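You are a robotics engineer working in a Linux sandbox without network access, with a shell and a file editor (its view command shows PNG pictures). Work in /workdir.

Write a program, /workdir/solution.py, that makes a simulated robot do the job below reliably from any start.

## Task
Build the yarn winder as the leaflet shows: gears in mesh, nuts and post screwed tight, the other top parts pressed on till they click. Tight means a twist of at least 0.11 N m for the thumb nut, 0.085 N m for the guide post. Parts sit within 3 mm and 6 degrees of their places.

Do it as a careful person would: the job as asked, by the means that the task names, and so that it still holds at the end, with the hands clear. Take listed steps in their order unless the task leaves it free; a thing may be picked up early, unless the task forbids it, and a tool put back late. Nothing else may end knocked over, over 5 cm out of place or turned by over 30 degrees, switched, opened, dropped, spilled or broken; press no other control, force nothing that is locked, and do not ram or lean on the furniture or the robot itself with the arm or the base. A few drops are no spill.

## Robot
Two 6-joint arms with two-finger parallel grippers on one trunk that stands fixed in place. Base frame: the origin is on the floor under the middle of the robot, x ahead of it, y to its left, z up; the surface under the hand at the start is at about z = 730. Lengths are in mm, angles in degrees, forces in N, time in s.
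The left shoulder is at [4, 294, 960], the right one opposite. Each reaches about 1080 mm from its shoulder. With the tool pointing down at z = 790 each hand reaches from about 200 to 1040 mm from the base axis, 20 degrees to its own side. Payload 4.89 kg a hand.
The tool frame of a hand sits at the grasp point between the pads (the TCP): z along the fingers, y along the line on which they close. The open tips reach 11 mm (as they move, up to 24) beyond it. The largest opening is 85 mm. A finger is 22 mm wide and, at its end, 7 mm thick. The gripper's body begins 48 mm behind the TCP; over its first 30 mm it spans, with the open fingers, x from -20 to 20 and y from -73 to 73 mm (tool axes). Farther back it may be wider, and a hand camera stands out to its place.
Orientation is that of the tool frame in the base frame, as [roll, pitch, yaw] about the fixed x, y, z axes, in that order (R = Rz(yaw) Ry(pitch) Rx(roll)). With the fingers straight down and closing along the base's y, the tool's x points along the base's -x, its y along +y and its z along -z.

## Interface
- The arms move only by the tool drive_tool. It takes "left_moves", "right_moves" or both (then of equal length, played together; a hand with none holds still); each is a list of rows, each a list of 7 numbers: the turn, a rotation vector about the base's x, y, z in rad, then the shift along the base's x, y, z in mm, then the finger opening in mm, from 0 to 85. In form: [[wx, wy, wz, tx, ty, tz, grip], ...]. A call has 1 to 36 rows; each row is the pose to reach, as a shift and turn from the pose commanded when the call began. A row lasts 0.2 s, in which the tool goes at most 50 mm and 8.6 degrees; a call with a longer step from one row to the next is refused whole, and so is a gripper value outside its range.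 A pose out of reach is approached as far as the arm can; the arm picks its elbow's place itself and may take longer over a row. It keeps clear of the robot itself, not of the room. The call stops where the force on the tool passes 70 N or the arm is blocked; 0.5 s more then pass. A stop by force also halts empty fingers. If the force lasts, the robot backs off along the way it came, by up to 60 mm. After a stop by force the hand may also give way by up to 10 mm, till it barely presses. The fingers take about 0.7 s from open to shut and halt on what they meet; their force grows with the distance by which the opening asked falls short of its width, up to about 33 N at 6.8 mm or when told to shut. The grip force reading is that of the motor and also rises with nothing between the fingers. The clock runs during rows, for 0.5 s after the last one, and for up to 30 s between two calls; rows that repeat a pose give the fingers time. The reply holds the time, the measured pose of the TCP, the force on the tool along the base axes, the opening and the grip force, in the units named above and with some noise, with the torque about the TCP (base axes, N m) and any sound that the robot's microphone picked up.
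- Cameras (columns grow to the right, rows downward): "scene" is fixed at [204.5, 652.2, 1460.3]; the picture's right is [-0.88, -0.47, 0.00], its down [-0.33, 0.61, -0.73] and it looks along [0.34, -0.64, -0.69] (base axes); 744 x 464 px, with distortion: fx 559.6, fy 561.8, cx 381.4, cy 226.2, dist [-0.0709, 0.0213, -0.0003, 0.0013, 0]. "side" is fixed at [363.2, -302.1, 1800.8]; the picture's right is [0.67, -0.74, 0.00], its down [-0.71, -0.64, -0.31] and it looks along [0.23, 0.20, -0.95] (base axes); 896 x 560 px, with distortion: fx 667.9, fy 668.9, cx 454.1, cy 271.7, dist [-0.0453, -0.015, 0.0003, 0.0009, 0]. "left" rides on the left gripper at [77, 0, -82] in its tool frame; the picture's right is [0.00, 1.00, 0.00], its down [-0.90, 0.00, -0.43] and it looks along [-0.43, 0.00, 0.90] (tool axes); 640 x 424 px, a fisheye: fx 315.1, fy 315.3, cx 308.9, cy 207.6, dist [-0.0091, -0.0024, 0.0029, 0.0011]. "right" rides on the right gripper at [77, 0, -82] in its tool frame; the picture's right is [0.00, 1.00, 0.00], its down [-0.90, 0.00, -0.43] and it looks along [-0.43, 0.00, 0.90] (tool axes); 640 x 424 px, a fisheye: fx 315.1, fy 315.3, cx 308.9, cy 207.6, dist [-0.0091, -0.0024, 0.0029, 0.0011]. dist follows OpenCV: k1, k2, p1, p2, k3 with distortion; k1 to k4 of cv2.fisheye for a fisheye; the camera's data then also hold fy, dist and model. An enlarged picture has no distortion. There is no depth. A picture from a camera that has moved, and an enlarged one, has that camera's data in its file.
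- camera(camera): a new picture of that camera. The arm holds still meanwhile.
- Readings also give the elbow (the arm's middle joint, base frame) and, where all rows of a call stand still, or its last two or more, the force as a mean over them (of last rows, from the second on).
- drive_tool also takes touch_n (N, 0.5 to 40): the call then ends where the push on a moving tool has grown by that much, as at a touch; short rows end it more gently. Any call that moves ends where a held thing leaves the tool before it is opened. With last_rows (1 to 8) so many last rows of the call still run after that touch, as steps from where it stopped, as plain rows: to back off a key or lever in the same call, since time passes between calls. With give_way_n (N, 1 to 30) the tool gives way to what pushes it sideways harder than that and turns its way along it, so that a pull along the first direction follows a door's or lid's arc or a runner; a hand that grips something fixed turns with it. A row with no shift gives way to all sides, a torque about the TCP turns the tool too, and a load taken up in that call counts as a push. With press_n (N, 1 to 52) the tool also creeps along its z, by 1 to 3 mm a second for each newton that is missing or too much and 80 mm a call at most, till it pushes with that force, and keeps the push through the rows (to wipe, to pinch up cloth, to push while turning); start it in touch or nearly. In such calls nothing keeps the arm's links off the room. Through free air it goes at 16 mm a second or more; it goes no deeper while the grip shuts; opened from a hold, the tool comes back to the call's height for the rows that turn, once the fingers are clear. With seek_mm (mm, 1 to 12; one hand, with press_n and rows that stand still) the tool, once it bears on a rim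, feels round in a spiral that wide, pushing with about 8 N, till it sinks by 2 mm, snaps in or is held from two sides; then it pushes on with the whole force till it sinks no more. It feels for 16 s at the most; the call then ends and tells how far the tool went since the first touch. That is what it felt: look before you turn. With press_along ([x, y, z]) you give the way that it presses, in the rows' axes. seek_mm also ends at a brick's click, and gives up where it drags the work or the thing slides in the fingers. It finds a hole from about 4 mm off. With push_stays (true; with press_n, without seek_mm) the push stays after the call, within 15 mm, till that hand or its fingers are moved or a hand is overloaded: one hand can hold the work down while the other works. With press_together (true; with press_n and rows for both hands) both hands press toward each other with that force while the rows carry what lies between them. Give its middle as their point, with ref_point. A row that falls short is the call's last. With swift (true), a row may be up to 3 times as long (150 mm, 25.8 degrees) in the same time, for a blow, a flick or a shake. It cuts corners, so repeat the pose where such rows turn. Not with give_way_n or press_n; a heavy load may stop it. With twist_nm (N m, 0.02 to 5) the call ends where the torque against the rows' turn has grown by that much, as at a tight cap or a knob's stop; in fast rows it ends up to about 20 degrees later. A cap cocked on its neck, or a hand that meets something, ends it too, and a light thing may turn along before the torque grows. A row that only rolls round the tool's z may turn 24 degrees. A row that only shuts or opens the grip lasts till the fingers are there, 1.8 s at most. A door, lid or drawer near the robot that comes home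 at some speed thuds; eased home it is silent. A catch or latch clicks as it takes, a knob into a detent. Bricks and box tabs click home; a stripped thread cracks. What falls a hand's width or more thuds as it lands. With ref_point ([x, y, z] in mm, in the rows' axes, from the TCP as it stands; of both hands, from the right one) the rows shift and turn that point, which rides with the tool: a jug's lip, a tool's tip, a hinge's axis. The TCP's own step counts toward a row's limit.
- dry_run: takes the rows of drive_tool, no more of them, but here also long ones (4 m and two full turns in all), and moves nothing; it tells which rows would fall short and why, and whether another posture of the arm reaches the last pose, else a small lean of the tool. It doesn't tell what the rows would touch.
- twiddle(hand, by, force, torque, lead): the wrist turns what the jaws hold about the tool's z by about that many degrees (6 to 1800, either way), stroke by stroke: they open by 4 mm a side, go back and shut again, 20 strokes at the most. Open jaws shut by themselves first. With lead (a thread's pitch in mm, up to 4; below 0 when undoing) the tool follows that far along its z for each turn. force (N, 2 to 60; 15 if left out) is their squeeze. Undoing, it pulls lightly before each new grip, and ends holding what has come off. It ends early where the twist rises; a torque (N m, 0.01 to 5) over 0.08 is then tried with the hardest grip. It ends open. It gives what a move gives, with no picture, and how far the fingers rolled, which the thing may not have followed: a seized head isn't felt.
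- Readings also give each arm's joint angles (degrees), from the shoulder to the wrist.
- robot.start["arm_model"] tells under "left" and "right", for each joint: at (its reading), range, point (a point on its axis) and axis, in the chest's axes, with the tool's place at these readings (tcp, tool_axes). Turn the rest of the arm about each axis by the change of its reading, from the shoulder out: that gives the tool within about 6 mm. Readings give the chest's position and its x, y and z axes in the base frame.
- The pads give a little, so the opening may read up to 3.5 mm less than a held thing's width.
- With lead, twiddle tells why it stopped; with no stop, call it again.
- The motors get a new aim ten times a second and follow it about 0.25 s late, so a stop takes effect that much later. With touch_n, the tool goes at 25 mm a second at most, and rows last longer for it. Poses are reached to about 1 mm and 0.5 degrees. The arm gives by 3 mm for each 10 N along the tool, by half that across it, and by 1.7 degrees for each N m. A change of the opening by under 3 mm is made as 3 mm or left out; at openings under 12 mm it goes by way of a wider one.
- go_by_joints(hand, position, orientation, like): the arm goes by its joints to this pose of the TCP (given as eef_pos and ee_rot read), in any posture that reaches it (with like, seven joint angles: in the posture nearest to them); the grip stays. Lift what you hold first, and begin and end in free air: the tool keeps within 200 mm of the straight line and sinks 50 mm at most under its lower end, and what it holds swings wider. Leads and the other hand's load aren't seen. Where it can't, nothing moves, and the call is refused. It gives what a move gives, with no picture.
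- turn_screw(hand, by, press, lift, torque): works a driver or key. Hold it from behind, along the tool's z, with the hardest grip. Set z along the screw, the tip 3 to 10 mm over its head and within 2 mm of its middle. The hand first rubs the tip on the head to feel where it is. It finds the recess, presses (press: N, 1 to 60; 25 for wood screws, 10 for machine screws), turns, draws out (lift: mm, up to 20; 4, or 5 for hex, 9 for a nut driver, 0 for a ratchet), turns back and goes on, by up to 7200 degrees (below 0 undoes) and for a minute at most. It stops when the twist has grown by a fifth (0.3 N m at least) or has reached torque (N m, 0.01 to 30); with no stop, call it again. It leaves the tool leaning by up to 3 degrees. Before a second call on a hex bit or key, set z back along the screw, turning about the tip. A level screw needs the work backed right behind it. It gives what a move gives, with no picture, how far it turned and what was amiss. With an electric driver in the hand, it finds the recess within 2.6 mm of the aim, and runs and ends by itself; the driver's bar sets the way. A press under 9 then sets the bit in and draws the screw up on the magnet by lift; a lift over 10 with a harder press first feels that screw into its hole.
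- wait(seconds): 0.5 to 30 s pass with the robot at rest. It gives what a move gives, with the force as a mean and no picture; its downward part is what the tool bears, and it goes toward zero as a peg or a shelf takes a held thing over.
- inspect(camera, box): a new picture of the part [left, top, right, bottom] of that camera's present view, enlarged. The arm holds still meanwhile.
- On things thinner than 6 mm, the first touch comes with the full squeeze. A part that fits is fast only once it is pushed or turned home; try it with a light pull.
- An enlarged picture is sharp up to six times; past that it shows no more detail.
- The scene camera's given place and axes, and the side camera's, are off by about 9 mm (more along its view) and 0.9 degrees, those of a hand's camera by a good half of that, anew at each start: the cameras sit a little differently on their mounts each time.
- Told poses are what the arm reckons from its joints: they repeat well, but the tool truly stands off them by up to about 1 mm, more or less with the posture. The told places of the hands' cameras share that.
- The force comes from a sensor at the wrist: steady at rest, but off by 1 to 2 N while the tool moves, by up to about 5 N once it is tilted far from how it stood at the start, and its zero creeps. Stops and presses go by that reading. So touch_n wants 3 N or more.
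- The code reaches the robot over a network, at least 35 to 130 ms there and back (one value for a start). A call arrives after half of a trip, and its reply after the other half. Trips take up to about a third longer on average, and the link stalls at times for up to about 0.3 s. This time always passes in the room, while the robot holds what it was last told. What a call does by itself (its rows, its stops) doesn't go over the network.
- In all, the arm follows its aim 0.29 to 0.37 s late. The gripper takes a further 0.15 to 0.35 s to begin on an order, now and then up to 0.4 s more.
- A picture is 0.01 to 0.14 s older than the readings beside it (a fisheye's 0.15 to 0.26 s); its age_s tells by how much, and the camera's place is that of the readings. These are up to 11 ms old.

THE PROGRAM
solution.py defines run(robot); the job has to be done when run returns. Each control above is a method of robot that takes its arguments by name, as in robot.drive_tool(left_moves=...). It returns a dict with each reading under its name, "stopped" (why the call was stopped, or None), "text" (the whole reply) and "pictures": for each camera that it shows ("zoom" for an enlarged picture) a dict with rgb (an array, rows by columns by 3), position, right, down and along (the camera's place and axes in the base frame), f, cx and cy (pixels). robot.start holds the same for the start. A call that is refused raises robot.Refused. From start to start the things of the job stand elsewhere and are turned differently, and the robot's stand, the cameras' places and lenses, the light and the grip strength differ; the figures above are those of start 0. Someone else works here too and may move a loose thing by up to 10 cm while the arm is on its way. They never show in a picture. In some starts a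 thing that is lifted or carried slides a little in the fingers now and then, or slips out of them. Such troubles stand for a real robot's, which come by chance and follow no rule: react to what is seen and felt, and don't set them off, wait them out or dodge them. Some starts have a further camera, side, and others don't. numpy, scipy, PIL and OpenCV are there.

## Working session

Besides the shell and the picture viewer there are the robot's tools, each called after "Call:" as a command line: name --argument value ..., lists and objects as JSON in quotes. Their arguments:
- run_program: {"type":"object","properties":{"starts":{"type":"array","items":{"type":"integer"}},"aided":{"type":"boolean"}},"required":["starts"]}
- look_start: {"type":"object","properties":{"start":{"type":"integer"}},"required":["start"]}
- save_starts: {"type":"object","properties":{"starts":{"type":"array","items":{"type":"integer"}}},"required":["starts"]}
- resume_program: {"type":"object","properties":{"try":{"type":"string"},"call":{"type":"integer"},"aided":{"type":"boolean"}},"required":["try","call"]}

Start 0 reads:
clock: 0.0
left_eef_pos: [558.1, 52.4, 1044.4]
left_ee_rot: [-180.0, 0.0, -180.0]
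left_wrist_force: [0.0, 0.0, 0.0]
left_torque: [0.0, 0.0, 0.0]
left_gripper_width: 85.1
left_gripper_force: 0.0
left_joint angles: [23.9, 16.5, 0.0, 85.4, 101.8, 90.0, 24.0]
left_elbow: [167.9, 365.0, 1366.8]
right_eef_pos: [429.5, -359.6, 1076.7]
right_ee_rot: [-179.9, 0.1, -179.9]
right_wrist_force: [0.0, 0.0, 0.0]
right_torque: [0.0, 0.0, 0.0]
right_gripper_width: 85.1
right_gripper_force: 0.0
right_joint angles: [-11.7, -19.3, 0.0, 115.6, 96.4, 90.0, -11.8]
right_elbow: [-76.0, -385.1, 1361.1]
chest position: [-0.1, 0.1, 960.1]
chest axes: [[1.0, 0.0, 0.0], [0.0, 1.0, 0.0], [0.0, 0.0, 1.0]]
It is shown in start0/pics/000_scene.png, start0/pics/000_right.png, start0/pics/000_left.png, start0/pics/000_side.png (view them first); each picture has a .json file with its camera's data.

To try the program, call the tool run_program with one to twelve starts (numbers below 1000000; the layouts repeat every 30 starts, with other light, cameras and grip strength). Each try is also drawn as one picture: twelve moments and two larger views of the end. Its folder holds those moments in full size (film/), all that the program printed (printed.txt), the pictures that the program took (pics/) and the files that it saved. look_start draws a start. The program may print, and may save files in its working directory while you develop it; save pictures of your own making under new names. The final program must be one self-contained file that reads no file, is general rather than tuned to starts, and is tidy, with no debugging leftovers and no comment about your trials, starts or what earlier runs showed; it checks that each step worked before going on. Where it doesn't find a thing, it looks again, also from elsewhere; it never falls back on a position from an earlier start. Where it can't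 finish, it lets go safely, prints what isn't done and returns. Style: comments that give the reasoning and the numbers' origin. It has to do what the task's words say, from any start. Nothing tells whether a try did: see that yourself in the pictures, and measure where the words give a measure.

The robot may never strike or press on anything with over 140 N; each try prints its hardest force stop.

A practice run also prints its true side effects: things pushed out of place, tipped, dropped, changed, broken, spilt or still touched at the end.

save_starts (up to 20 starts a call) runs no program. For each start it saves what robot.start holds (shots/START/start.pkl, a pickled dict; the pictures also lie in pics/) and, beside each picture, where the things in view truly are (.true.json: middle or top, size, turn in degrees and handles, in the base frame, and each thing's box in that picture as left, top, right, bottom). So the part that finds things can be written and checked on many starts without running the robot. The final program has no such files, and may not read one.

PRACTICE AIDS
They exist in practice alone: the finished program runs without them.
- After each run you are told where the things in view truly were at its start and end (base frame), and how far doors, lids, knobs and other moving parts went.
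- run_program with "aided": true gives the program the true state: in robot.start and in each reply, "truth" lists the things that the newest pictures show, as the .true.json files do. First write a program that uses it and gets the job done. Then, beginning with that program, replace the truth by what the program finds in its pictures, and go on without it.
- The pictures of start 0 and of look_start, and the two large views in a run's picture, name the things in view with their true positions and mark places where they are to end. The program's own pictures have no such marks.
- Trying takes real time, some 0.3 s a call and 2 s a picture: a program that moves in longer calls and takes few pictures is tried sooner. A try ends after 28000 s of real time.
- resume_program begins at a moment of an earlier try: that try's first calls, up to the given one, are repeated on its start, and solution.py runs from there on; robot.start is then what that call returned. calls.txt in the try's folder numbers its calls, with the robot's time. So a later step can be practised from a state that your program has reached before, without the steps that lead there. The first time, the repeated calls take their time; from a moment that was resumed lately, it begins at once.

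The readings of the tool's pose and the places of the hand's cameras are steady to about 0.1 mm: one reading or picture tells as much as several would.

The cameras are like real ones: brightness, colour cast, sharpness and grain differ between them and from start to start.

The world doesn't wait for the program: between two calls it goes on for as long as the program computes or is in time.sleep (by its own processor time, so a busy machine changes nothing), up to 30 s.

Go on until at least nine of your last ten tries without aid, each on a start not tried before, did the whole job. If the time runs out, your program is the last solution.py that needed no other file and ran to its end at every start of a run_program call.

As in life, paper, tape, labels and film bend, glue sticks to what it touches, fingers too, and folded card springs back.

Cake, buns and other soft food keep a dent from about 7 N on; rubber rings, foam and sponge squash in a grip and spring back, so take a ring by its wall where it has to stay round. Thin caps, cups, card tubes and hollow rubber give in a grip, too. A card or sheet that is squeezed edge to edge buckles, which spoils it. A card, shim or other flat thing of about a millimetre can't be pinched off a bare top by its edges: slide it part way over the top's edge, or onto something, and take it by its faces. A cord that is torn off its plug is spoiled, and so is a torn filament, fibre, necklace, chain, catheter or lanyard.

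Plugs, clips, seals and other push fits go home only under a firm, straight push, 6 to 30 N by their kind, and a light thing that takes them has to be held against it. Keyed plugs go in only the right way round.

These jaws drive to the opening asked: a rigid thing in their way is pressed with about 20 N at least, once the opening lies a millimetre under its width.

```bash
cd /workdir; ls -laR . | head -60; nproc; free -g; python3 -c "import cv2, scipy, numpy; print(cv2.__version__, scipy.__version__, numpy.__version__)"
```

```text
.:
total 16
drwxr-xr-x  4 agent agent 4096 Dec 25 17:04 .
drwxr-xr-x 22 root  root  4096 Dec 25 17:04 ..
drwxr-xr-x  2 agent agent 4096 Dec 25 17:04 pics
drwxr-xr-x  3 agent agent 4096 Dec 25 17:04 start0

./pics:
total 8
drwxr-xr-x 2 agent agent 4096 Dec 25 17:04 .
drwxr-xr-x 4 agent agent 4096 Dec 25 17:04 ..

./start0:
total 12
drwxr-xr-x 3 agent agent 4096 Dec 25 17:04 .
drwxr-xr-x 4 agent agent 4096 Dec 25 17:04 ..
drwxr-xr-x 2 agent agent 4096 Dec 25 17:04 pics

./start0/pics:
total 1932
drwxr-xr-x 2 agent agent   4096 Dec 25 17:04 .
drwxr-xr-x 3 agent agent   4096 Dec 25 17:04 ..
-rw-r--r-- 1 agent agent    267 Jan  1  1970 000_left.json
-rw-r--r-- 1 agent agent 400092 Jan  1  1970 000_left.png
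-rw-r--r-- 1 agent agent    271 Jan  1  1970 000_right.json
-rw-r--r-- 1 agent agent 389206 Jan  1  1970 000_right.png
-rw-r--r-- 1 agent agent    275 Jan  1  1970 000_scene.json
-rw-r--r-- 1 agent agent 511871 Jan  1  1970 000_scene.png
-rw-r--r-- 1 agent agent    273 Jan  1  1970 000_side.json
-rw-r--r-- 1 agent agent 644405 Jan  1  1970 000_side.png
2
               total        used        free      shared  buff/cache   available
Mem:               3           0           3           0           0           3
Swap:              0           0           0
4.12.0 1.16.1 2.3.5
```

View /workdir/start0/pics/000_scene.png

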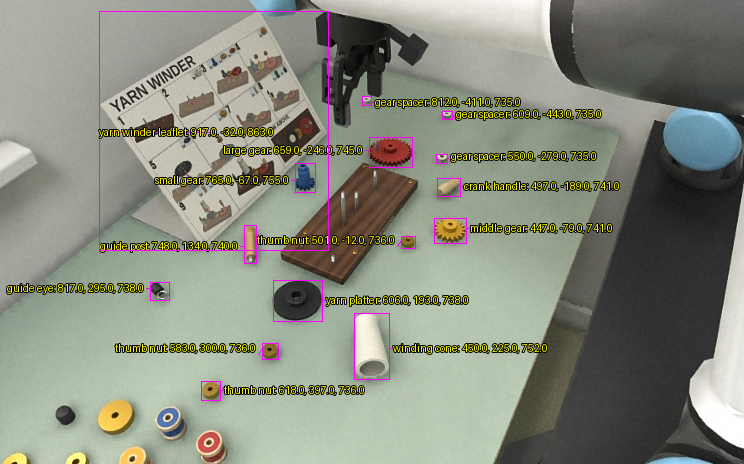

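View /workdir/start0/pics/000_side.png

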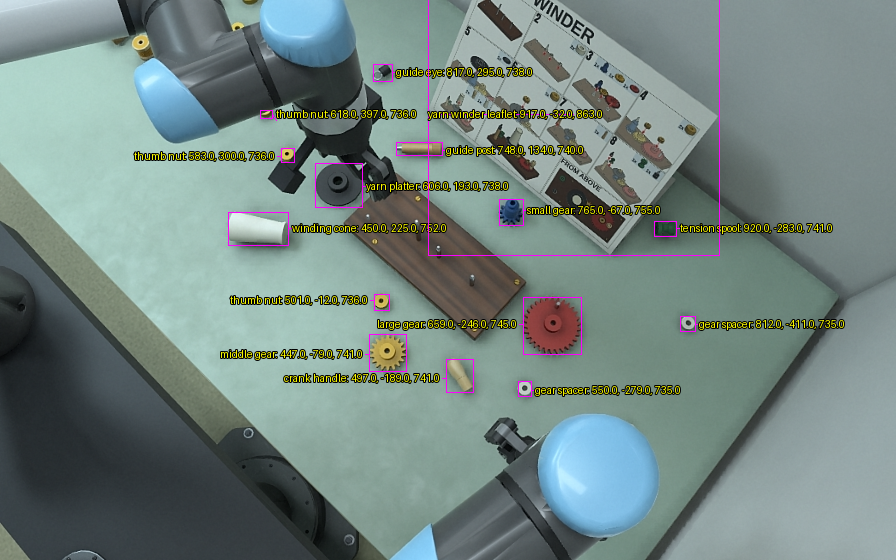

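View /workdir/start0/pics/000_left.png

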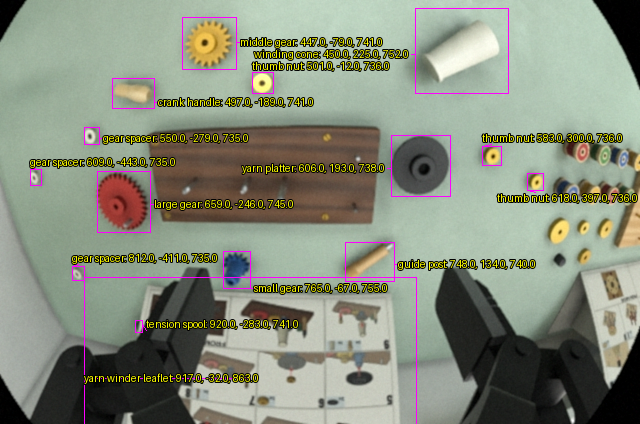

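View /workdir/start0/pics/000_right.png

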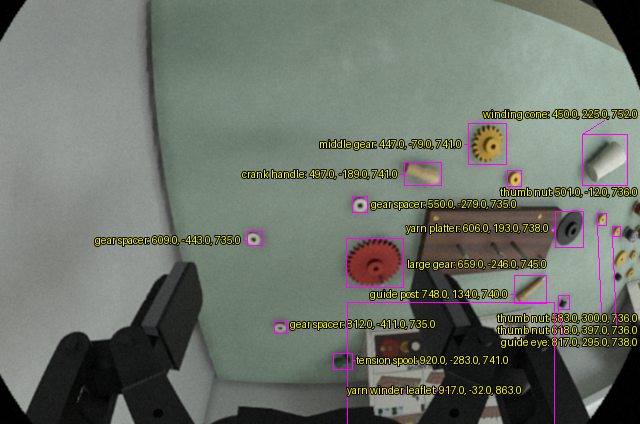

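Call:
save_starts --starts '[0,1,2,3,4,5,6,7,8,9,10,11,12,13,14,15,16,17,18,19]'

```text
shots/0: start.pkl, pics/000_scene.true.json, pics/000_right.true.json, pics/000_left.true.json, pics/000_side.true.json
shots/1: start.pkl, pics/000_scene.true.json, pics/000_right.true.json, pics/000_left.true.json, pics/000_side.true.json
shots/2: start.pkl, pics/000_scene.true.json, pics/000_right.true.json, pics/000_left.true.json, pics/000_side.true.json
shots/3: start.pkl, pics/000_scene.true.json, pics/000_right.true.json, pics/000_left.true.json, pics/000_side.true.json
shots/4: start.pkl, pics/000_scene.true.json, pics/000_right.true.json, pics/000_left.true.json, pics/000_side.true.json
shots/5: start.pkl, pics/000_scene.true.json, pics/000_right.true.json, pics/000_left.true.json, pics/000_side.true.json
shots/6: start.pkl, pics/000_scene.true.json, pics/000_right.true.json, pics/000_left.true.json, pics/000_side.true.json
shots/7: start.pkl, pics/000_scene.true.json, pics/000_right.true.json, pics/000_left.true.json, pics/000_side.true.json
shots/8: start.pkl, pics/000_scene.true.json, pics/000_right.true.json, pics/000_left.true.json, pics/000_side.true.json
shots/9: start.pkl, pics/000_scene.true.json, pics/000_right.true.json, pics/000_left.true.json, pics/000_side.true.json
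shots/10: start.pkl, pics/000_scene.true.json, pics/000_right.true.json, pics/000_left.true.json, pics/000_side.true.json
shots/11: start.pkl, pics/000_scene.true.json, pics/000_right.true.json, pics/000_left.true.json, pics/000_side.true.json
shots/12: start.pkl, pics/000_scene.true.json, pics/000_right.true.json, pics/000_left.true.json, pics/000_side.true.json
shots/13: start.pkl, pics/000_scene.true.json, pics/000_right.true.json, pics/000_left.true.json, pics/000_side.true.json
shots/14: start.pkl, pics/000_scene.true.json, pics/000_right.true.json, pics/000_left.true.json, pics/000_side.true.json
shots/15: start.pkl, pics/000_scene.true.json, pics/000_right.true.json, pics/000_left.true.json, pics/000_side.true.json
shots/16: start.pkl, pics/000_scene.true.json, pics/000_right.true.json, pics/000_left.true.json, pics/000_side.true.json
shots/17: start.pkl, pics/000_scene.true.json, pics/000_right.true.json, pics/000_left.true.json, pics/000_side.true.json
shots/18: start.pkl, pics/000_scene.true.json, pics/000_right.true.json, pics/000_left.true.json, pics/000_side.true.json
shots/19: start.pkl, pics/000_scene.true.json, pics/000_right.true.json, pics/000_left.true.json, pics/000_side.true.json
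```

```bash
cd /workdir; cat start0/pics/*.json; ls -R shots | head -40
```

```text
{"position": [481.6, 52.1, 1126.3], "right": [-0.0017, 1.0, 0.0005], "down": [0.903, 0.0014, 0.4296], "along": [0.4296, 0.0012, -0.903], "f": 315.1, "cx": 308.9, "cy": 207.6, "fy": 315.3, "dist": [-0.0091, -0.0024, 0.0029, 0.0011], "model": "fisheye", "age_s": 0.235}{"position": [353.8, -359.4, 1157.4], "right": [-0.0025, 1.0, -0.0005], "down": [0.902, 0.0025, 0.4316], "along": [0.4316, 0.0007, -0.9021], "f": 315.1, "cx": 308.9, "cy": 207.6, "fy": 315.3, "dist": [-0.0091, -0.0024, 0.0029, 0.0011], "model": "fisheye", "age_s": 0.169}{"position": [204.5, 652.2, 1460.3], "right": [-0.8809, -0.4734, 0.0], "down": [-0.326, 0.6066, -0.7251], "along": [0.3432, -0.6387, -0.6887], "f": 559.6, "cx": 381.4, "cy": 226.2, "fy": 561.8, "dist": [-0.0709, 0.0213, -0.0003, 0.0013, 0], "model": "radial", "age_s": 0.045}{"position": [363.2, -302.1, 1800.8], "right": [0.6677, -0.7444, 0.0], "down": [-0.7087, -0.6357, -0.306], "along": [0.2278, 0.2043, -0.952], "f": 667.9, "cx": 454.1, "cy": 271.7, "fy": 668.9, "dist": [-0.0453, -0.015, 0.0003, 0.0009, 0], "model": "radial", "age_s": 0.048}shots:
0
1
10
11
12
13
14
15
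16
17
18
19
2
3
4
5
6
7
8
9

shots/0:
pics
start.pkl

shots/0/pics:
000_left.json
000_left.png
000_left.true.json
000_right.json
000_right.png
000_right.true.json
000_scene.json
000_scene.png
000_scene.true.json
000_side.json
000_side.png
000_side.true.json
```

```bash
cd /workdir; cat shots/0/pics/000_side.true.json; echo; python3 -c "
import pickle
d=pickle.load(open('shots/0/start.pkl','rb'))
for k,v in d.items():
    if k=='pictures':
        for c,p in v.items(): print(c,{a:(b.shape if a=='rgb' else b) for a,b in p.items()})
    else: print(k,':',v)
"
```

```text
{"time_s": 0.0, "things": [{"name": "gear spacer", "centre": [609.0, -443.0, 735.0], "size": [22.0, 21.0, 10.0], "yaw": 133.0, "tilt": 0, "foot_top_z": [730.0, 740.0]}, {"name": "gear spacer", "centre": [812.0, -411.0, 735.0], "size": [22.0, 21.0, 10.0], "yaw": 45.0, "tilt": 0, "foot_top_z": [730.0, 740.0], "box": [680, 316, 695, 331]}, {"name": "gear spacer", "centre": [550.0, -279.0, 735.0], "size": [22.0, 21.0, 10.0], "yaw": 164.0, "tilt": 0, "foot_top_z": [730.0, 740.0], "box": [518, 381, 531, 396]}, {"name": "large gear", "centre": [659.0, -246.0, 745.0], "size": [95.0, 95.0, 30.0], "yaw": 26.0, "tilt": 0, "foot_top_z": [730.0, 760.0], "box": [523, 297, 581, 354]}, {"name": "middle gear", "centre": [447.0, -79.0, 741.0], "size": [59.0, 58.0, 22.0], "yaw": 4.0, "tilt": 0, "foot_top_z": [730.0, 752.0], "box": [369, 334, 406, 371]}, {"name": "small gear", "centre": [765.0, -67.0, 755.0], "size": [41.0, 41.0, 50.0], "yaw": -28.0, "tilt": 0, "foot_top_z": [730.0, 780.0], "box": [499, 199, 523, 225]}, {"name": "thumb nut", "centre": [501.0, -12.0, 736.0], "size": [24.0, 23.0, 13.0], "yaw": -32.0, "tilt": 0, "foot_top_z": [730.0, 743.0], "box": [374, 294, 389, 310]}, {"name": "thumb nut", "centre": [583.0,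 300.0, 736.0], "size": [24.0, 23.0, 13.0], "yaw": -140.0, "tilt": 0, "foot_top_z": [730.0, 743.0], "box": [281, 148, 294, 162]}, {"name": "thumb nut", "centre": [618.0, 397.0, 736.0], "size": [24.0, 23.0, 13.0], "yaw": -115.0, "tilt": 0, "foot_top_z": [730.0, 743.0], "box": [260, 110, 272, 118]}, {"name": "crank handle", "centre": [497.0, -189.0, 741.0], "size": [23.0, 23.0, 54.0], "yaw": -105.0, "tilt": 86, "foot_top_z": [728.0, 754.0], "box": [446, 359, 473, 392]}, {"name": "yarn platter", "centre": [606.0, 193.0, 738.0], "size": [82.0, 82.0, 16.0], "yaw": 49.0, "tilt": 0, "foot_top_z": [730.0, 746.0], "box": [315, 163, 362, 207]}, {"name": "winding cone", "centre": [450.0, 225.0, 752.0], "size": [50.0, 50.0, 90.0], "yaw": -55.0, "tilt": 94, "foot_top_z": [724.0, 780.0], "box": [228, 212, 288, 245]}, {"name": "tension spool", "centre": [920.0, -283.0, 741.0], "size": [24.0, 23.0, 30.0], "yaw": -139.0, "tilt": 90, "foot_top_z": [730.0, 753.0], "box": [654, 221, 676, 236]}, {"name": "guide post", "centre": [748.0, 134.0, 740.0], "size": [22.0, 22.0, 81.0], "yaw": 129.0, "tilt": 92, "foot_top_z": [728.0, 753.0], "box": [396, 142, 442, 155]}, {"name": "guide eye", "centre": [817.0, 295.0, 738.0], "size": [18.0, 21.0, 36.0], "yaw": -145.0, "tilt": 98, "foot_top_z": [725.0, 751.0], "box": [373, 64, 392, 81]}, {"name": "yarn winder leaflet", "centre": [917.0, -32.0, 863.0], "size": [420.0, 193.0, 265.0], "yaw": -90.0, "tilt": 0, "foot_top_z": [730.0, 995.0], "box": [428, -28, 719, 255]}]}
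stopped : None
text : clock: 0.0
left_eef_pos: [558.1, 52.4, 1044.4]
left_ee_rot: [-180.0, 0.0, -180.0]
left_wrist_force: [0.0, 0.0, 0.0]
left_torque: [0.0, 0.0, 0.0]
left_gripper_width: 85.1
left_gripper_force: 0.0
left_joint angles: [23.9, 16.5, 0.0, 85.4, 101.8, 90.0, 24.0]
left_elbow: [167.9, 365.0, 1366.8]
right_eef_pos: [429.5, -359.6, 1076.7]
right_ee_rot: [-179.9, 0.1, -179.9]
right_wrist_force: [0.0, 0.0, 0.0]
right_torque: [0.0, 0.0, 0.0]
right_gripper_width: 85.1
right_gripper_force: 0.0
right_joint angles: [-11.7, -19.3, 0.0, 115.6, 96.4, 90.0, -11.8]
right_elbow: [-76.0, -385.1, 1361.1]
chest position: [-0.1, 0.1, 960.1]
chest axes: [[1.0, 0.0, 0.0], [0.0, 1.0, 0.0], [0.0, 0.0, 1.0]]
clock : 0.0
left_eef_pos : [558.1, 52.4, 1044.4]
left_ee_rot : [-180.0, 0.0, -180.0]
left_wrist_force : [0.0, 0.0, 0.0]
left_torque : [0.0, 0.0, 0.0]
left_gripper_width : 85.1
left_gripper_force : 0.0
left_joint angles : [23.9, 16.5, 0.0, 85.4, 101.8, 90.0, 24.0]
left_elbow : [167.9, 365.0, 1366.8]
right_eef_pos : [429.5, -359.6, 1076.7]
right_ee_rot : [-179.9, 0.1, -179.9]
right_wrist_force : [0.0, 0.0, 0.0]
right_torque : [0.0, 0.0, 0.0]
right_gripper_width : 85.1
right_gripper_force : 0.0
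right_joint angles : [-11.7, -19.3, 0.0, 115.6, 96.4, 90.0, -11.8]
right_elbow : [-76.0, -385.1, 1361.1]
chest position : [-0.1, 0.1, 960.1]
chest axes : [[1.0, 0.0, 0.0], [0.0, 1.0, 0.0], [0.0, 0.0, 1.0]]
scene {'position': array([ 204.5,  652.2, 1460.3]), 'right': array([-0.8809, -0.4734,  0.    ]), 'down': array([-0.326 ,  0.6066, -0.7251]), 'along': array([ 0.3432, -0.6387, -0.6887]), 'f': 559.6, 'cx': 381.4, 'cy': 226.2, 'fy': 561.8, 'dist': array([-0.0709,  0.0213, -0.0003,  0.0013,  0.    ]), 'model': 'radial', 'age_s': 0.045, 'rgb': (464, 744, 3)}
right {'position': array([ 353.8, -359.4, 1157.4]), 'right': array([-2.5e-03,  1.0e+00, -5.0e-04]), 'down': array([0.902 , 0.0025, 0.4316]), 'along': array([ 4.316e-01,  7.000e-04, -9.021e-01]), 'f': 315.1, 'cx': 308.9, 'cy': 207.6, 'fy': 315.3, 'dist': array([-0.0091, -0.0024,  0.0029,  0.0011]), 'model': 'fisheye', 'age_s': 0.169, 'rgb': (424, 640, 3)}
left {'position': array([ 481.6,   52.1, 1126.3]), 'right': array([-1.7e-03,  1.0e+00,  5.0e-04]), 'down': array([0.903 , 0.0014, 0.4296]), 'along': array([ 0.4296,  0.0012, -0.903 ]), 'f': 315.1, 'cx': 308.9, 'cy': 207.6, 'fy': 315.3, 'dist': array([-0.0091, -0.0024,  0.0029,  0.0011]), 'model': 'fisheye', 'age_s': 0.235, 'rgb': (424, 640, 3)}
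side {'position': array([ 363.2, -302.1, 1800.8]), 'right': array([ 0.6677, -0.7444,  0.    ]), 'down': array([-0.7087, -0.6357, -0.306 ]), 'along': array([ 0.2278,  0.2043, -0.952 ]), 'f': 667.9, 'cx': 454.1, 'cy': 271.7, 'fy': 668.9, 'dist': array([-0.0453, -0.015 ,  0.0003,  0.0009,  0.    ]), 'model': 'radial', 'age_s': 0.048, 'rgb': (560, 896, 3)}
arm_model : {'left': {'at': [23.93, 16.52, 0.0, 85.35, 101.84, 90.0, 23.95], 'range': [[-170.0, 170.0], [-95.0, 112.0], [0.0, 0.0], [2.0, 164.0], [-66.0, 273.0], [-170.0, 170.0], [-175.0, 175.0]], 'point': [[60.0, 420.0, 0.0], [4.0, 293.9, 0.0], [4.0, 293.9, 0.0], [167.6, 364.6, 407.5], [518.3, 209.0, 326.8], [466.7, 92.9, 326.8], [558.1, 52.4, 226.8]], 'axis': [[0.0, 0.0, -1.0], [0.4057, 0.914, 0.0], [0.0, 0.0, 0.0], [0.4057, 0.914, 0.0], [-0.4057, -0.914, 0.0], [0.914, -0.4057, -0.0006], [0.0005, -0.0003, 1.0]], 'slides': [False, False, False, False, False, False, False], 'tcp': [558.0, 52.4, 84.7], 'tool_axes': [[-1.0, -0.0003, 0.0005], [-0.0003, 1.0, 0.0003], [-0.0005, 0.0003, -1.0]]}, 'right': {'at': [-11.67, -19.28, 0.0, 115.55, 96.38, 90.04, -11.75], 'range': [[-170.0, 170.0], [-95.0, 112.0], [0.0, 0.0], [2.0, 164.0], [-66.0, 273.0], [-170.0, 170.0], [-175.0, 175.0]], 'point': [[60.0, -420.0, 0.0], [87.9, -284.9, 0.0], [87.9, -284.9, 0.0], [-76.0, -384.8, 401.2], [305.6, -463.6, 358.3], [331.3, -339.2, 358.3], [429.4, -359.5, 258.5]], 'axis': [[0.0, 0.0, 1.0], [0.2023, 0.9793, 0.0], [0.0, 0.0, 0.0], [0.2023, 0.9793, 0.0], [-0.2023, -0.9793, 0.0], [-0.9793, 0.2023, -0.0019], [0.0018, -0.001, -1.0]], 'slides': [False, False, False, False, False, False, False], 'tcp': [429.6, -359.7, 116.5], 'tool_axes': [[-1.0, -0.0014, -0.0018], [-0.0014, 1.0, -0.001], [0.0018, -0.001, -1.0]]}}
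```

```bash
cd /workdir; cat > solution.py <<'E'
from PIL import Image
def run(robot):
    r=robot.inspect(camera="scene", box=[95,5,335,255]); Image.fromarray(r["pictures"]["zoom"]["rgb"]).save("z_scene.png"); print(r["text"]); print({k:v for k,v in r["pictures"]["zoom"].items() if k!='rgb'})
    r=robot.inspect(camera="side", box=[425,0,725,260]); Image.fromarray(r["pictures"]["zoom"]["rgb"]).save("z_side.png")
    r=robot.inspect(camera="scene", box=[265,145,425,295]); Image.fromarray(r["pictures"]["zoom"]["rgb"]).save("z_base.png")
    r=robot.inspect(camera="left", box=[140,100,400,250]); Image.fromarray(r["pictures"]["zoom"]["rgb"]).save("z_left.png");print(r["text"]); print({k:v for k,v in r["pictures"]["zoom"].items() if k!='rgb'})
    print(list(r.keys()))
    print([m for m in dir(robot) if not m.startswith('_')])
E
```

```text
(no output)
```

Call:
run_program --starts '[0]' --aided true

```text
start 0: the program ran to its end; ended at 1 s after 4 calls; force stops 0; side effects: none; picture: runs/002_start0/film.png
truly, at the start (base frame, mm): gear spacer middle [609.0, -443.0, 735.0], turned 133.0 degrees; gear spacer middle [812.0, -411.0, 735.0], turned 45.0 degrees; gear spacer middle [550.0, -279.0, 735.0], turned 164.0 degrees; large gear middle [659.0, -246.0, 745.0], turned 26.0 degrees; middle gear middle [447.0, -79.0, 741.0], turned 4.0 degrees; small gear middle [765.0, -67.0, 755.0], turned -28.0 degrees; thumb nut middle [501.0, -12.0, 736.0], turned -32.0 degrees; thumb nut middle [583.0, 300.0, 736.0], turned -140.0 degrees; thumb nut middle [618.0, 397.0, 736.0], turned -115.0 degrees; crank handle middle [497.0, -189.0, 741.0], turned -105.0 degrees; yarn platter middle [606.0, 193.0, 738.0], turned 49.0 degrees; winding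 cone middle [450.0, 225.0, 752.0], turned -55.0 degrees; tension spool middle [920.0, -283.0, 741.0], turned -139.0 degrees; guide post middle [748.0, 134.0, 740.0], turned 129.0 degrees; guide eye middle [817.0, 295.0, 738.0], turned -145.0 degrees; yarn winder leaflet middle [917.0, -32.0, 863.0], turned -90.0 degrees
truly, at the end (base frame, mm): gear spacer middle [609.0, -443.0, 735.0], turned 133.0 degrees; gear spacer middle [812.0, -411.0, 735.0], turned 45.0 degrees; gear spacer middle [550.0, -279.0, 735.0], turned 164.0 degrees; large gear middle [659.0, -246.0, 745.0], turned 26.0 degrees; middle gear middle [447.0, -79.0, 741.0], turned 4.0 degrees; small gear middle [765.0, -67.0, 755.0], turned -28.0 degrees; thumb nut middle [501.0, -12.0, 736.0], turned -32.0 degrees; thumb nut middle [583.0, 300.0, 736.0], turned -140.0 degrees; thumb nut middle [618.0, 397.0, 736.0], turned -115.0 degrees; crank handle middle [497.0, -189.0, 741.0], turned -105.0 degrees; yarn platter middle [606.0, 193.0, 738.0], turned 49.0 degrees; winding cone middle [450.0, 225.0, 752.0], turned -55.0 degrees; tension spool middle [920.0, -283.0, 741.0], turned -139.0 degrees; guide post middle [748.0, 134.0, 740.0], turned 129.0 degrees; guide eye middle [817.0, 295.0, 738.0], turned -145.0 degrees; yarn winder leaflet middle [917.0, -32.0, 863.0], turned -90.0 degrees
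1.80 times; it has an f, cx and cy of its own
{'position': array([ 204.5,  652.2, 1460.3]), 'right': array([-0.8809, -0.4734,  0.    ]), 'down': array([-0.326 ,  0.6066, -0.7251]), 'along': array([ 0.3432, -0.6387, -0.6887]), 'f': 1009.6, 'cx': 680.0, 'cy': 408.9, 'age_s': 0.035}
2.17 times; it has an f, cx and cy of its own
{'position': array([ 481.6,   52.1, 1126.3]), 'right': array([-1.7e-03,  1.0e+00,  5.0e-04]), 'down': array([0.903 , 0.0014, 0.4296]), 'along': array([ 0.4296,  0.0012, -0.903 ]), 'f': 684.1, 'cx': 427.4, 'cy': 404.5, 'age_s': 0.248}
['stopped', 'text', '2.17 times; it has an f, cx and cy of its own', 'truth', 'pictures']
['Refused', 'start']
```

```bash
cd /workdir; ls -R runs | head -40; cat runs/002_start0/calls.txt
```

```text
runs:
002_start0

runs/002_start0:
calls.txt
film
film.png
pics
printed.txt
solution.py
z_base.png
z_left.png
z_scene.png
z_side.png

runs/002_start0/film:
00_0s.png
01_0s.png
02_0s.png
03_0s.png
04_0s.png
05_0s.png
06_1s.png
07_1s.png
08_1s.png
09_1s.png
10_1s.png
11_1s.png

runs/002_start0/pics:
000_left.json
000_left.png
000_right.json
000_right.png
000_scene.json
000_scene.png
000_side.json
000_side.png
001_zoom.json
001_zoom.png
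1 0.1 s inspect
2 0.4 s inspect
3 0.7 s inspect
4 1.0 s inspect
```

View /workdir/runs/002_start0/z_scene.png

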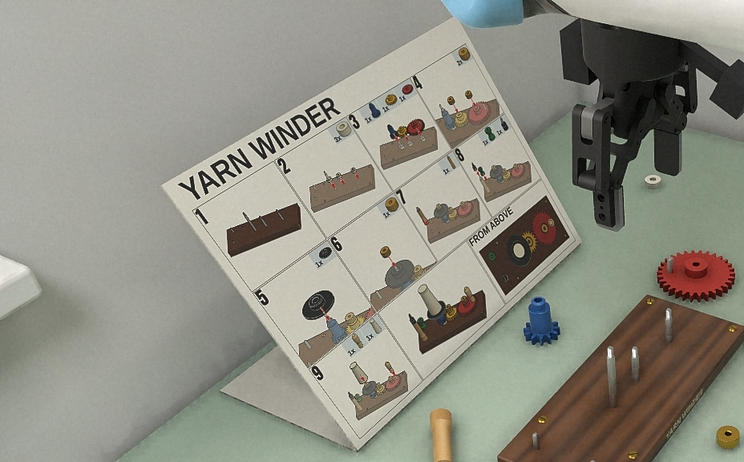

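View /workdir/runs/002_start0/z_left.png

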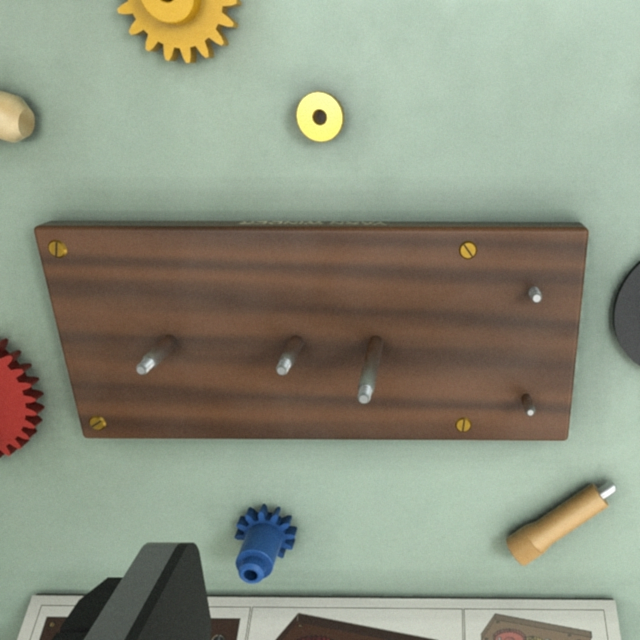

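View /workdir/runs/002_start0/film.png

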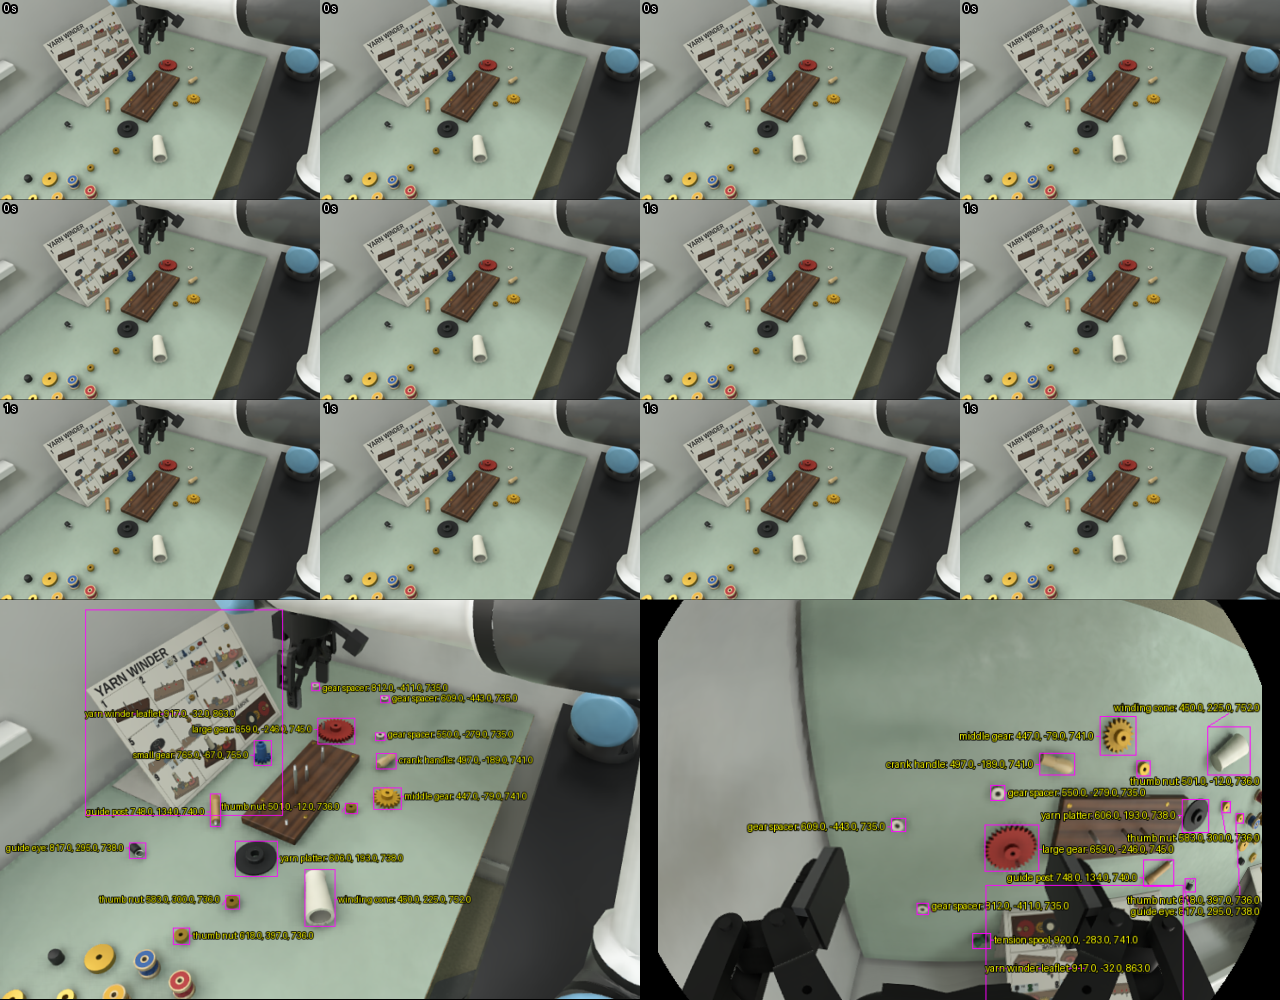

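```bash
cd /workdir; mkdir -p dev; cat > dev/mini.py <<'E'
import numpy as np, cv2, pickle
from scipy.spatial.transform import Rotation as Rot
from PIL import Image
DOWN=np.array([[-1.,0,0],[0,1,0],[0,0,-1]])
class Arm:
    def __init__(s,robot,side):
        s.robot,s.side=robot,side; s.take(robot.start); s.grip=85.0; s.p=s.mp.copy(); s.R=s.mR.copy()
    def take(s,r):
        s.r=r
        s.mp=np.array(r[s.side+"_eef_pos"]); s.mR=Rot.from_euler("xyz",r[s.side+"_ee_rot"],degrees=True).as_matrix()
    def go(s,p,R=None,grip=None,step=40,**kw):
        R=s.R if R is None else R
        if grip is not None: s.grip=grip
        d=np.array(p,float)-s.p; w=Rot.from_matrix(R@s.R.T).as_rotvec()
        n=int(max(1,np.ceil(np.linalg.norm(d)/step),np.ceil(np.degrees(np.linalg.norm(w))/8)))
        rows=[[*(w*k/n),*(d*k/n),s.grip] for k in range(1,n+1)]
        r=s.robot.drive_tool(**{s.side+"_moves":[[float(v) for v in x] for x in rows]},**kw)
        s.take(r); s.p=np.array(p,float); s.R=R
        return r
def proj(pic,P):
    d=np.atleast_2d(P)-pic["position"]; x=d@pic["right"];y=d@pic["down"];z=d@pic["along"]
    if pic.get("model")=="fisheye":
        r=np.hypot(x,y); t=np.arctan2(r,z); k=pic["dist"]; td=t*(1+k[0]*t**2+k[1]*t**4+k[2]*t**6+k[3]*t**8)
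        return np.stack([pic["cx"]+pic["f"]*td*x/np.maximum(r,1e-9),pic["cy"]+pic["fy"]*td*y/np.maximum(r,1e-9)],-1)
    return np.stack([pic["cx"]+pic["f"]*x/z,pic["cy"]+pic["f"]*y/z],-1)
E
cat dev/mini.py > solution.py; cat >> solution.py <<'E'
def run(robot):
    L=Arm(robot,"left")
    R=Rot.from_euler("y",-28,degrees=True).as_matrix()@DOWN
    n=np.array([-.81,0,.59]); up=np.array([.59,0,.81]); c=np.array([917,-32,863.])
    k=0
    for j,v in enumerate([45,-45,-115]):
      for i,u in enumerate([150,50,-50,-150]):
        t=c+up*v+np.array([0,u,0])
        cam=t+n*260
        r=L.go(cam-R@np.array([77,0,-82.]),R)
        if k==0: print(r["text"],list(r["pictures"]))
        r=robot.inspect(camera="left",box=[309-85,207-85,309+85,207+85])
        Image.fromarray(r["pictures"]["zoom"]["rgb"][::-1,::-1]).save(f"leaf_{j}{i}.png");k+=1
E
```

```text
(no output)
```

Call:
run_program --starts '[0]' --aided true

```text
start 0: the program ran to its end; ended at 23 s after 24 calls; force stops 0; side effects: none; picture: runs/003_start0/film.png
truly, at the start (base frame, mm): gear spacer middle [609.0, -443.0, 735.0], turned 133.0 degrees; gear spacer middle [812.0, -411.0, 735.0], turned 45.0 degrees; gear spacer middle [550.0, -279.0, 735.0], turned 164.0 degrees; large gear middle [659.0, -246.0, 745.0], turned 26.0 degrees; middle gear middle [447.0, -79.0, 741.0], turned 4.0 degrees; small gear middle [765.0, -67.0, 755.0], turned -28.0 degrees; thumb nut middle [501.0, -12.0, 736.0], turned -32.0 degrees; thumb nut middle [583.0, 300.0, 736.0], turned -140.0 degrees; thumb nut middle [618.0, 397.0, 736.0], turned -115.0 degrees; crank handle middle [497.0, -189.0, 741.0], turned -105.0 degrees; yarn platter middle [606.0, 193.0, 738.0], turned 49.0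 degrees; winding cone middle [450.0, 225.0, 752.0], turned -55.0 degrees; tension spool middle [920.0, -283.0, 741.0], turned -139.0 degrees; guide post middle [748.0, 134.0, 740.0], turned 129.0 degrees; guide eye middle [817.0, 295.0, 738.0], turned -145.0 degrees; yarn winder leaflet middle [917.0, -32.0, 863.0], turned -90.0 degrees
truly, at the end (base frame, mm): gear spacer middle [609.0, -443.0, 735.0], turned 133.0 degrees; gear spacer middle [812.0, -411.0, 735.0], turned 45.0 degrees; gear spacer middle [550.0, -279.0, 735.0], turned 164.0 degrees; large gear middle [659.0, -246.0, 745.0], turned 26.0 degrees; middle gear middle [447.0, -79.0, 741.0], turned 4.0 degrees; small gear middle [765.0, -67.0, 755.0], turned -28.0 degrees; thumb nut middle [501.0, -12.0, 736.0], turned -32.0 degrees; thumb nut middle [583.0, 300.0, 736.0], turned -140.0 degrees; thumb nut middle [618.0, 397.0, 736.0], turned -115.0 degrees; crank handle middle [497.0, -189.0, 741.0], turned -105.0 degrees; yarn platter middle [606.0, 193.0, 738.0], turned 49.0 degrees; winding cone middle [450.0, 225.0, 752.0], turned -55.0 degrees; tension spool middle [920.0, -283.0, 741.0], turned -139.0 degrees; guide post middle [748.0, 134.0, 740.0], turned 129.0 degrees; guide eye middle [817.0, 295.0, 738.0], turned -145.0 degrees; yarn winder leaflet middle [917.0, -32.0, 863.0], turned -90.0 degrees
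clock: 2.3
left_eef_pos: [839.4, 117.9, 1017.1]
left_ee_rot: [179.9, 27.7, 180.0]
left_wrist_force: [-0.2, -1.2, -2.8]
left_torque: [0.08, -0.26, 0.03]
left_gripper_width: 85.1
left_gripper_force: 0.1
left_joint angles: [13.8, 37.0, 0.0, 69.9, 133.8, 96.4, 12.3]
left_elbow: [305.9, 352.0, 1300.2]
right_eef_pos: [429.4, -359.7, 1076.7]
right_ee_rot: [-179.9, 0.1, -179.9]
right_wrist_force: [-0.3, 0.1, -0.3]
right_torque: [-0.03, -0.03, 0.0]
right_gripper_width: 85.1
right_gripper_force: 0.2
right_joint angles: [-11.7, -19.3, 0.0, 115.6, 96.4, 90.0, -11.8]
right_elbow: [-76.0, -385.1, 1361.1]
left joints allow a turn about the tool's z of: [180.0, -160.0]
chest position: [-0.1, -0.0, 960.1]
chest axes: [[1.0, 0.0, 0.0001], [0.0, 1.0, 0.0001], [-0.0001, -0.0001, 1.0]] []
```

```bash
cd /workdir/runs/003_start0; python3 -c "
from PIL import Image
for j in range(3):
    ims=[Image.open(f'leaf_{j}{i}.png') for i in range(4)]
    W=Image.new('RGB',(1280,1280))
    for i,m in enumerate(ims): W.paste(m,((i%2)*640,(i//2)*640))
    W.save(f'/tmp/l{j}.png')
print(ims[0].size)
"
```

```text
(640, 640)
```

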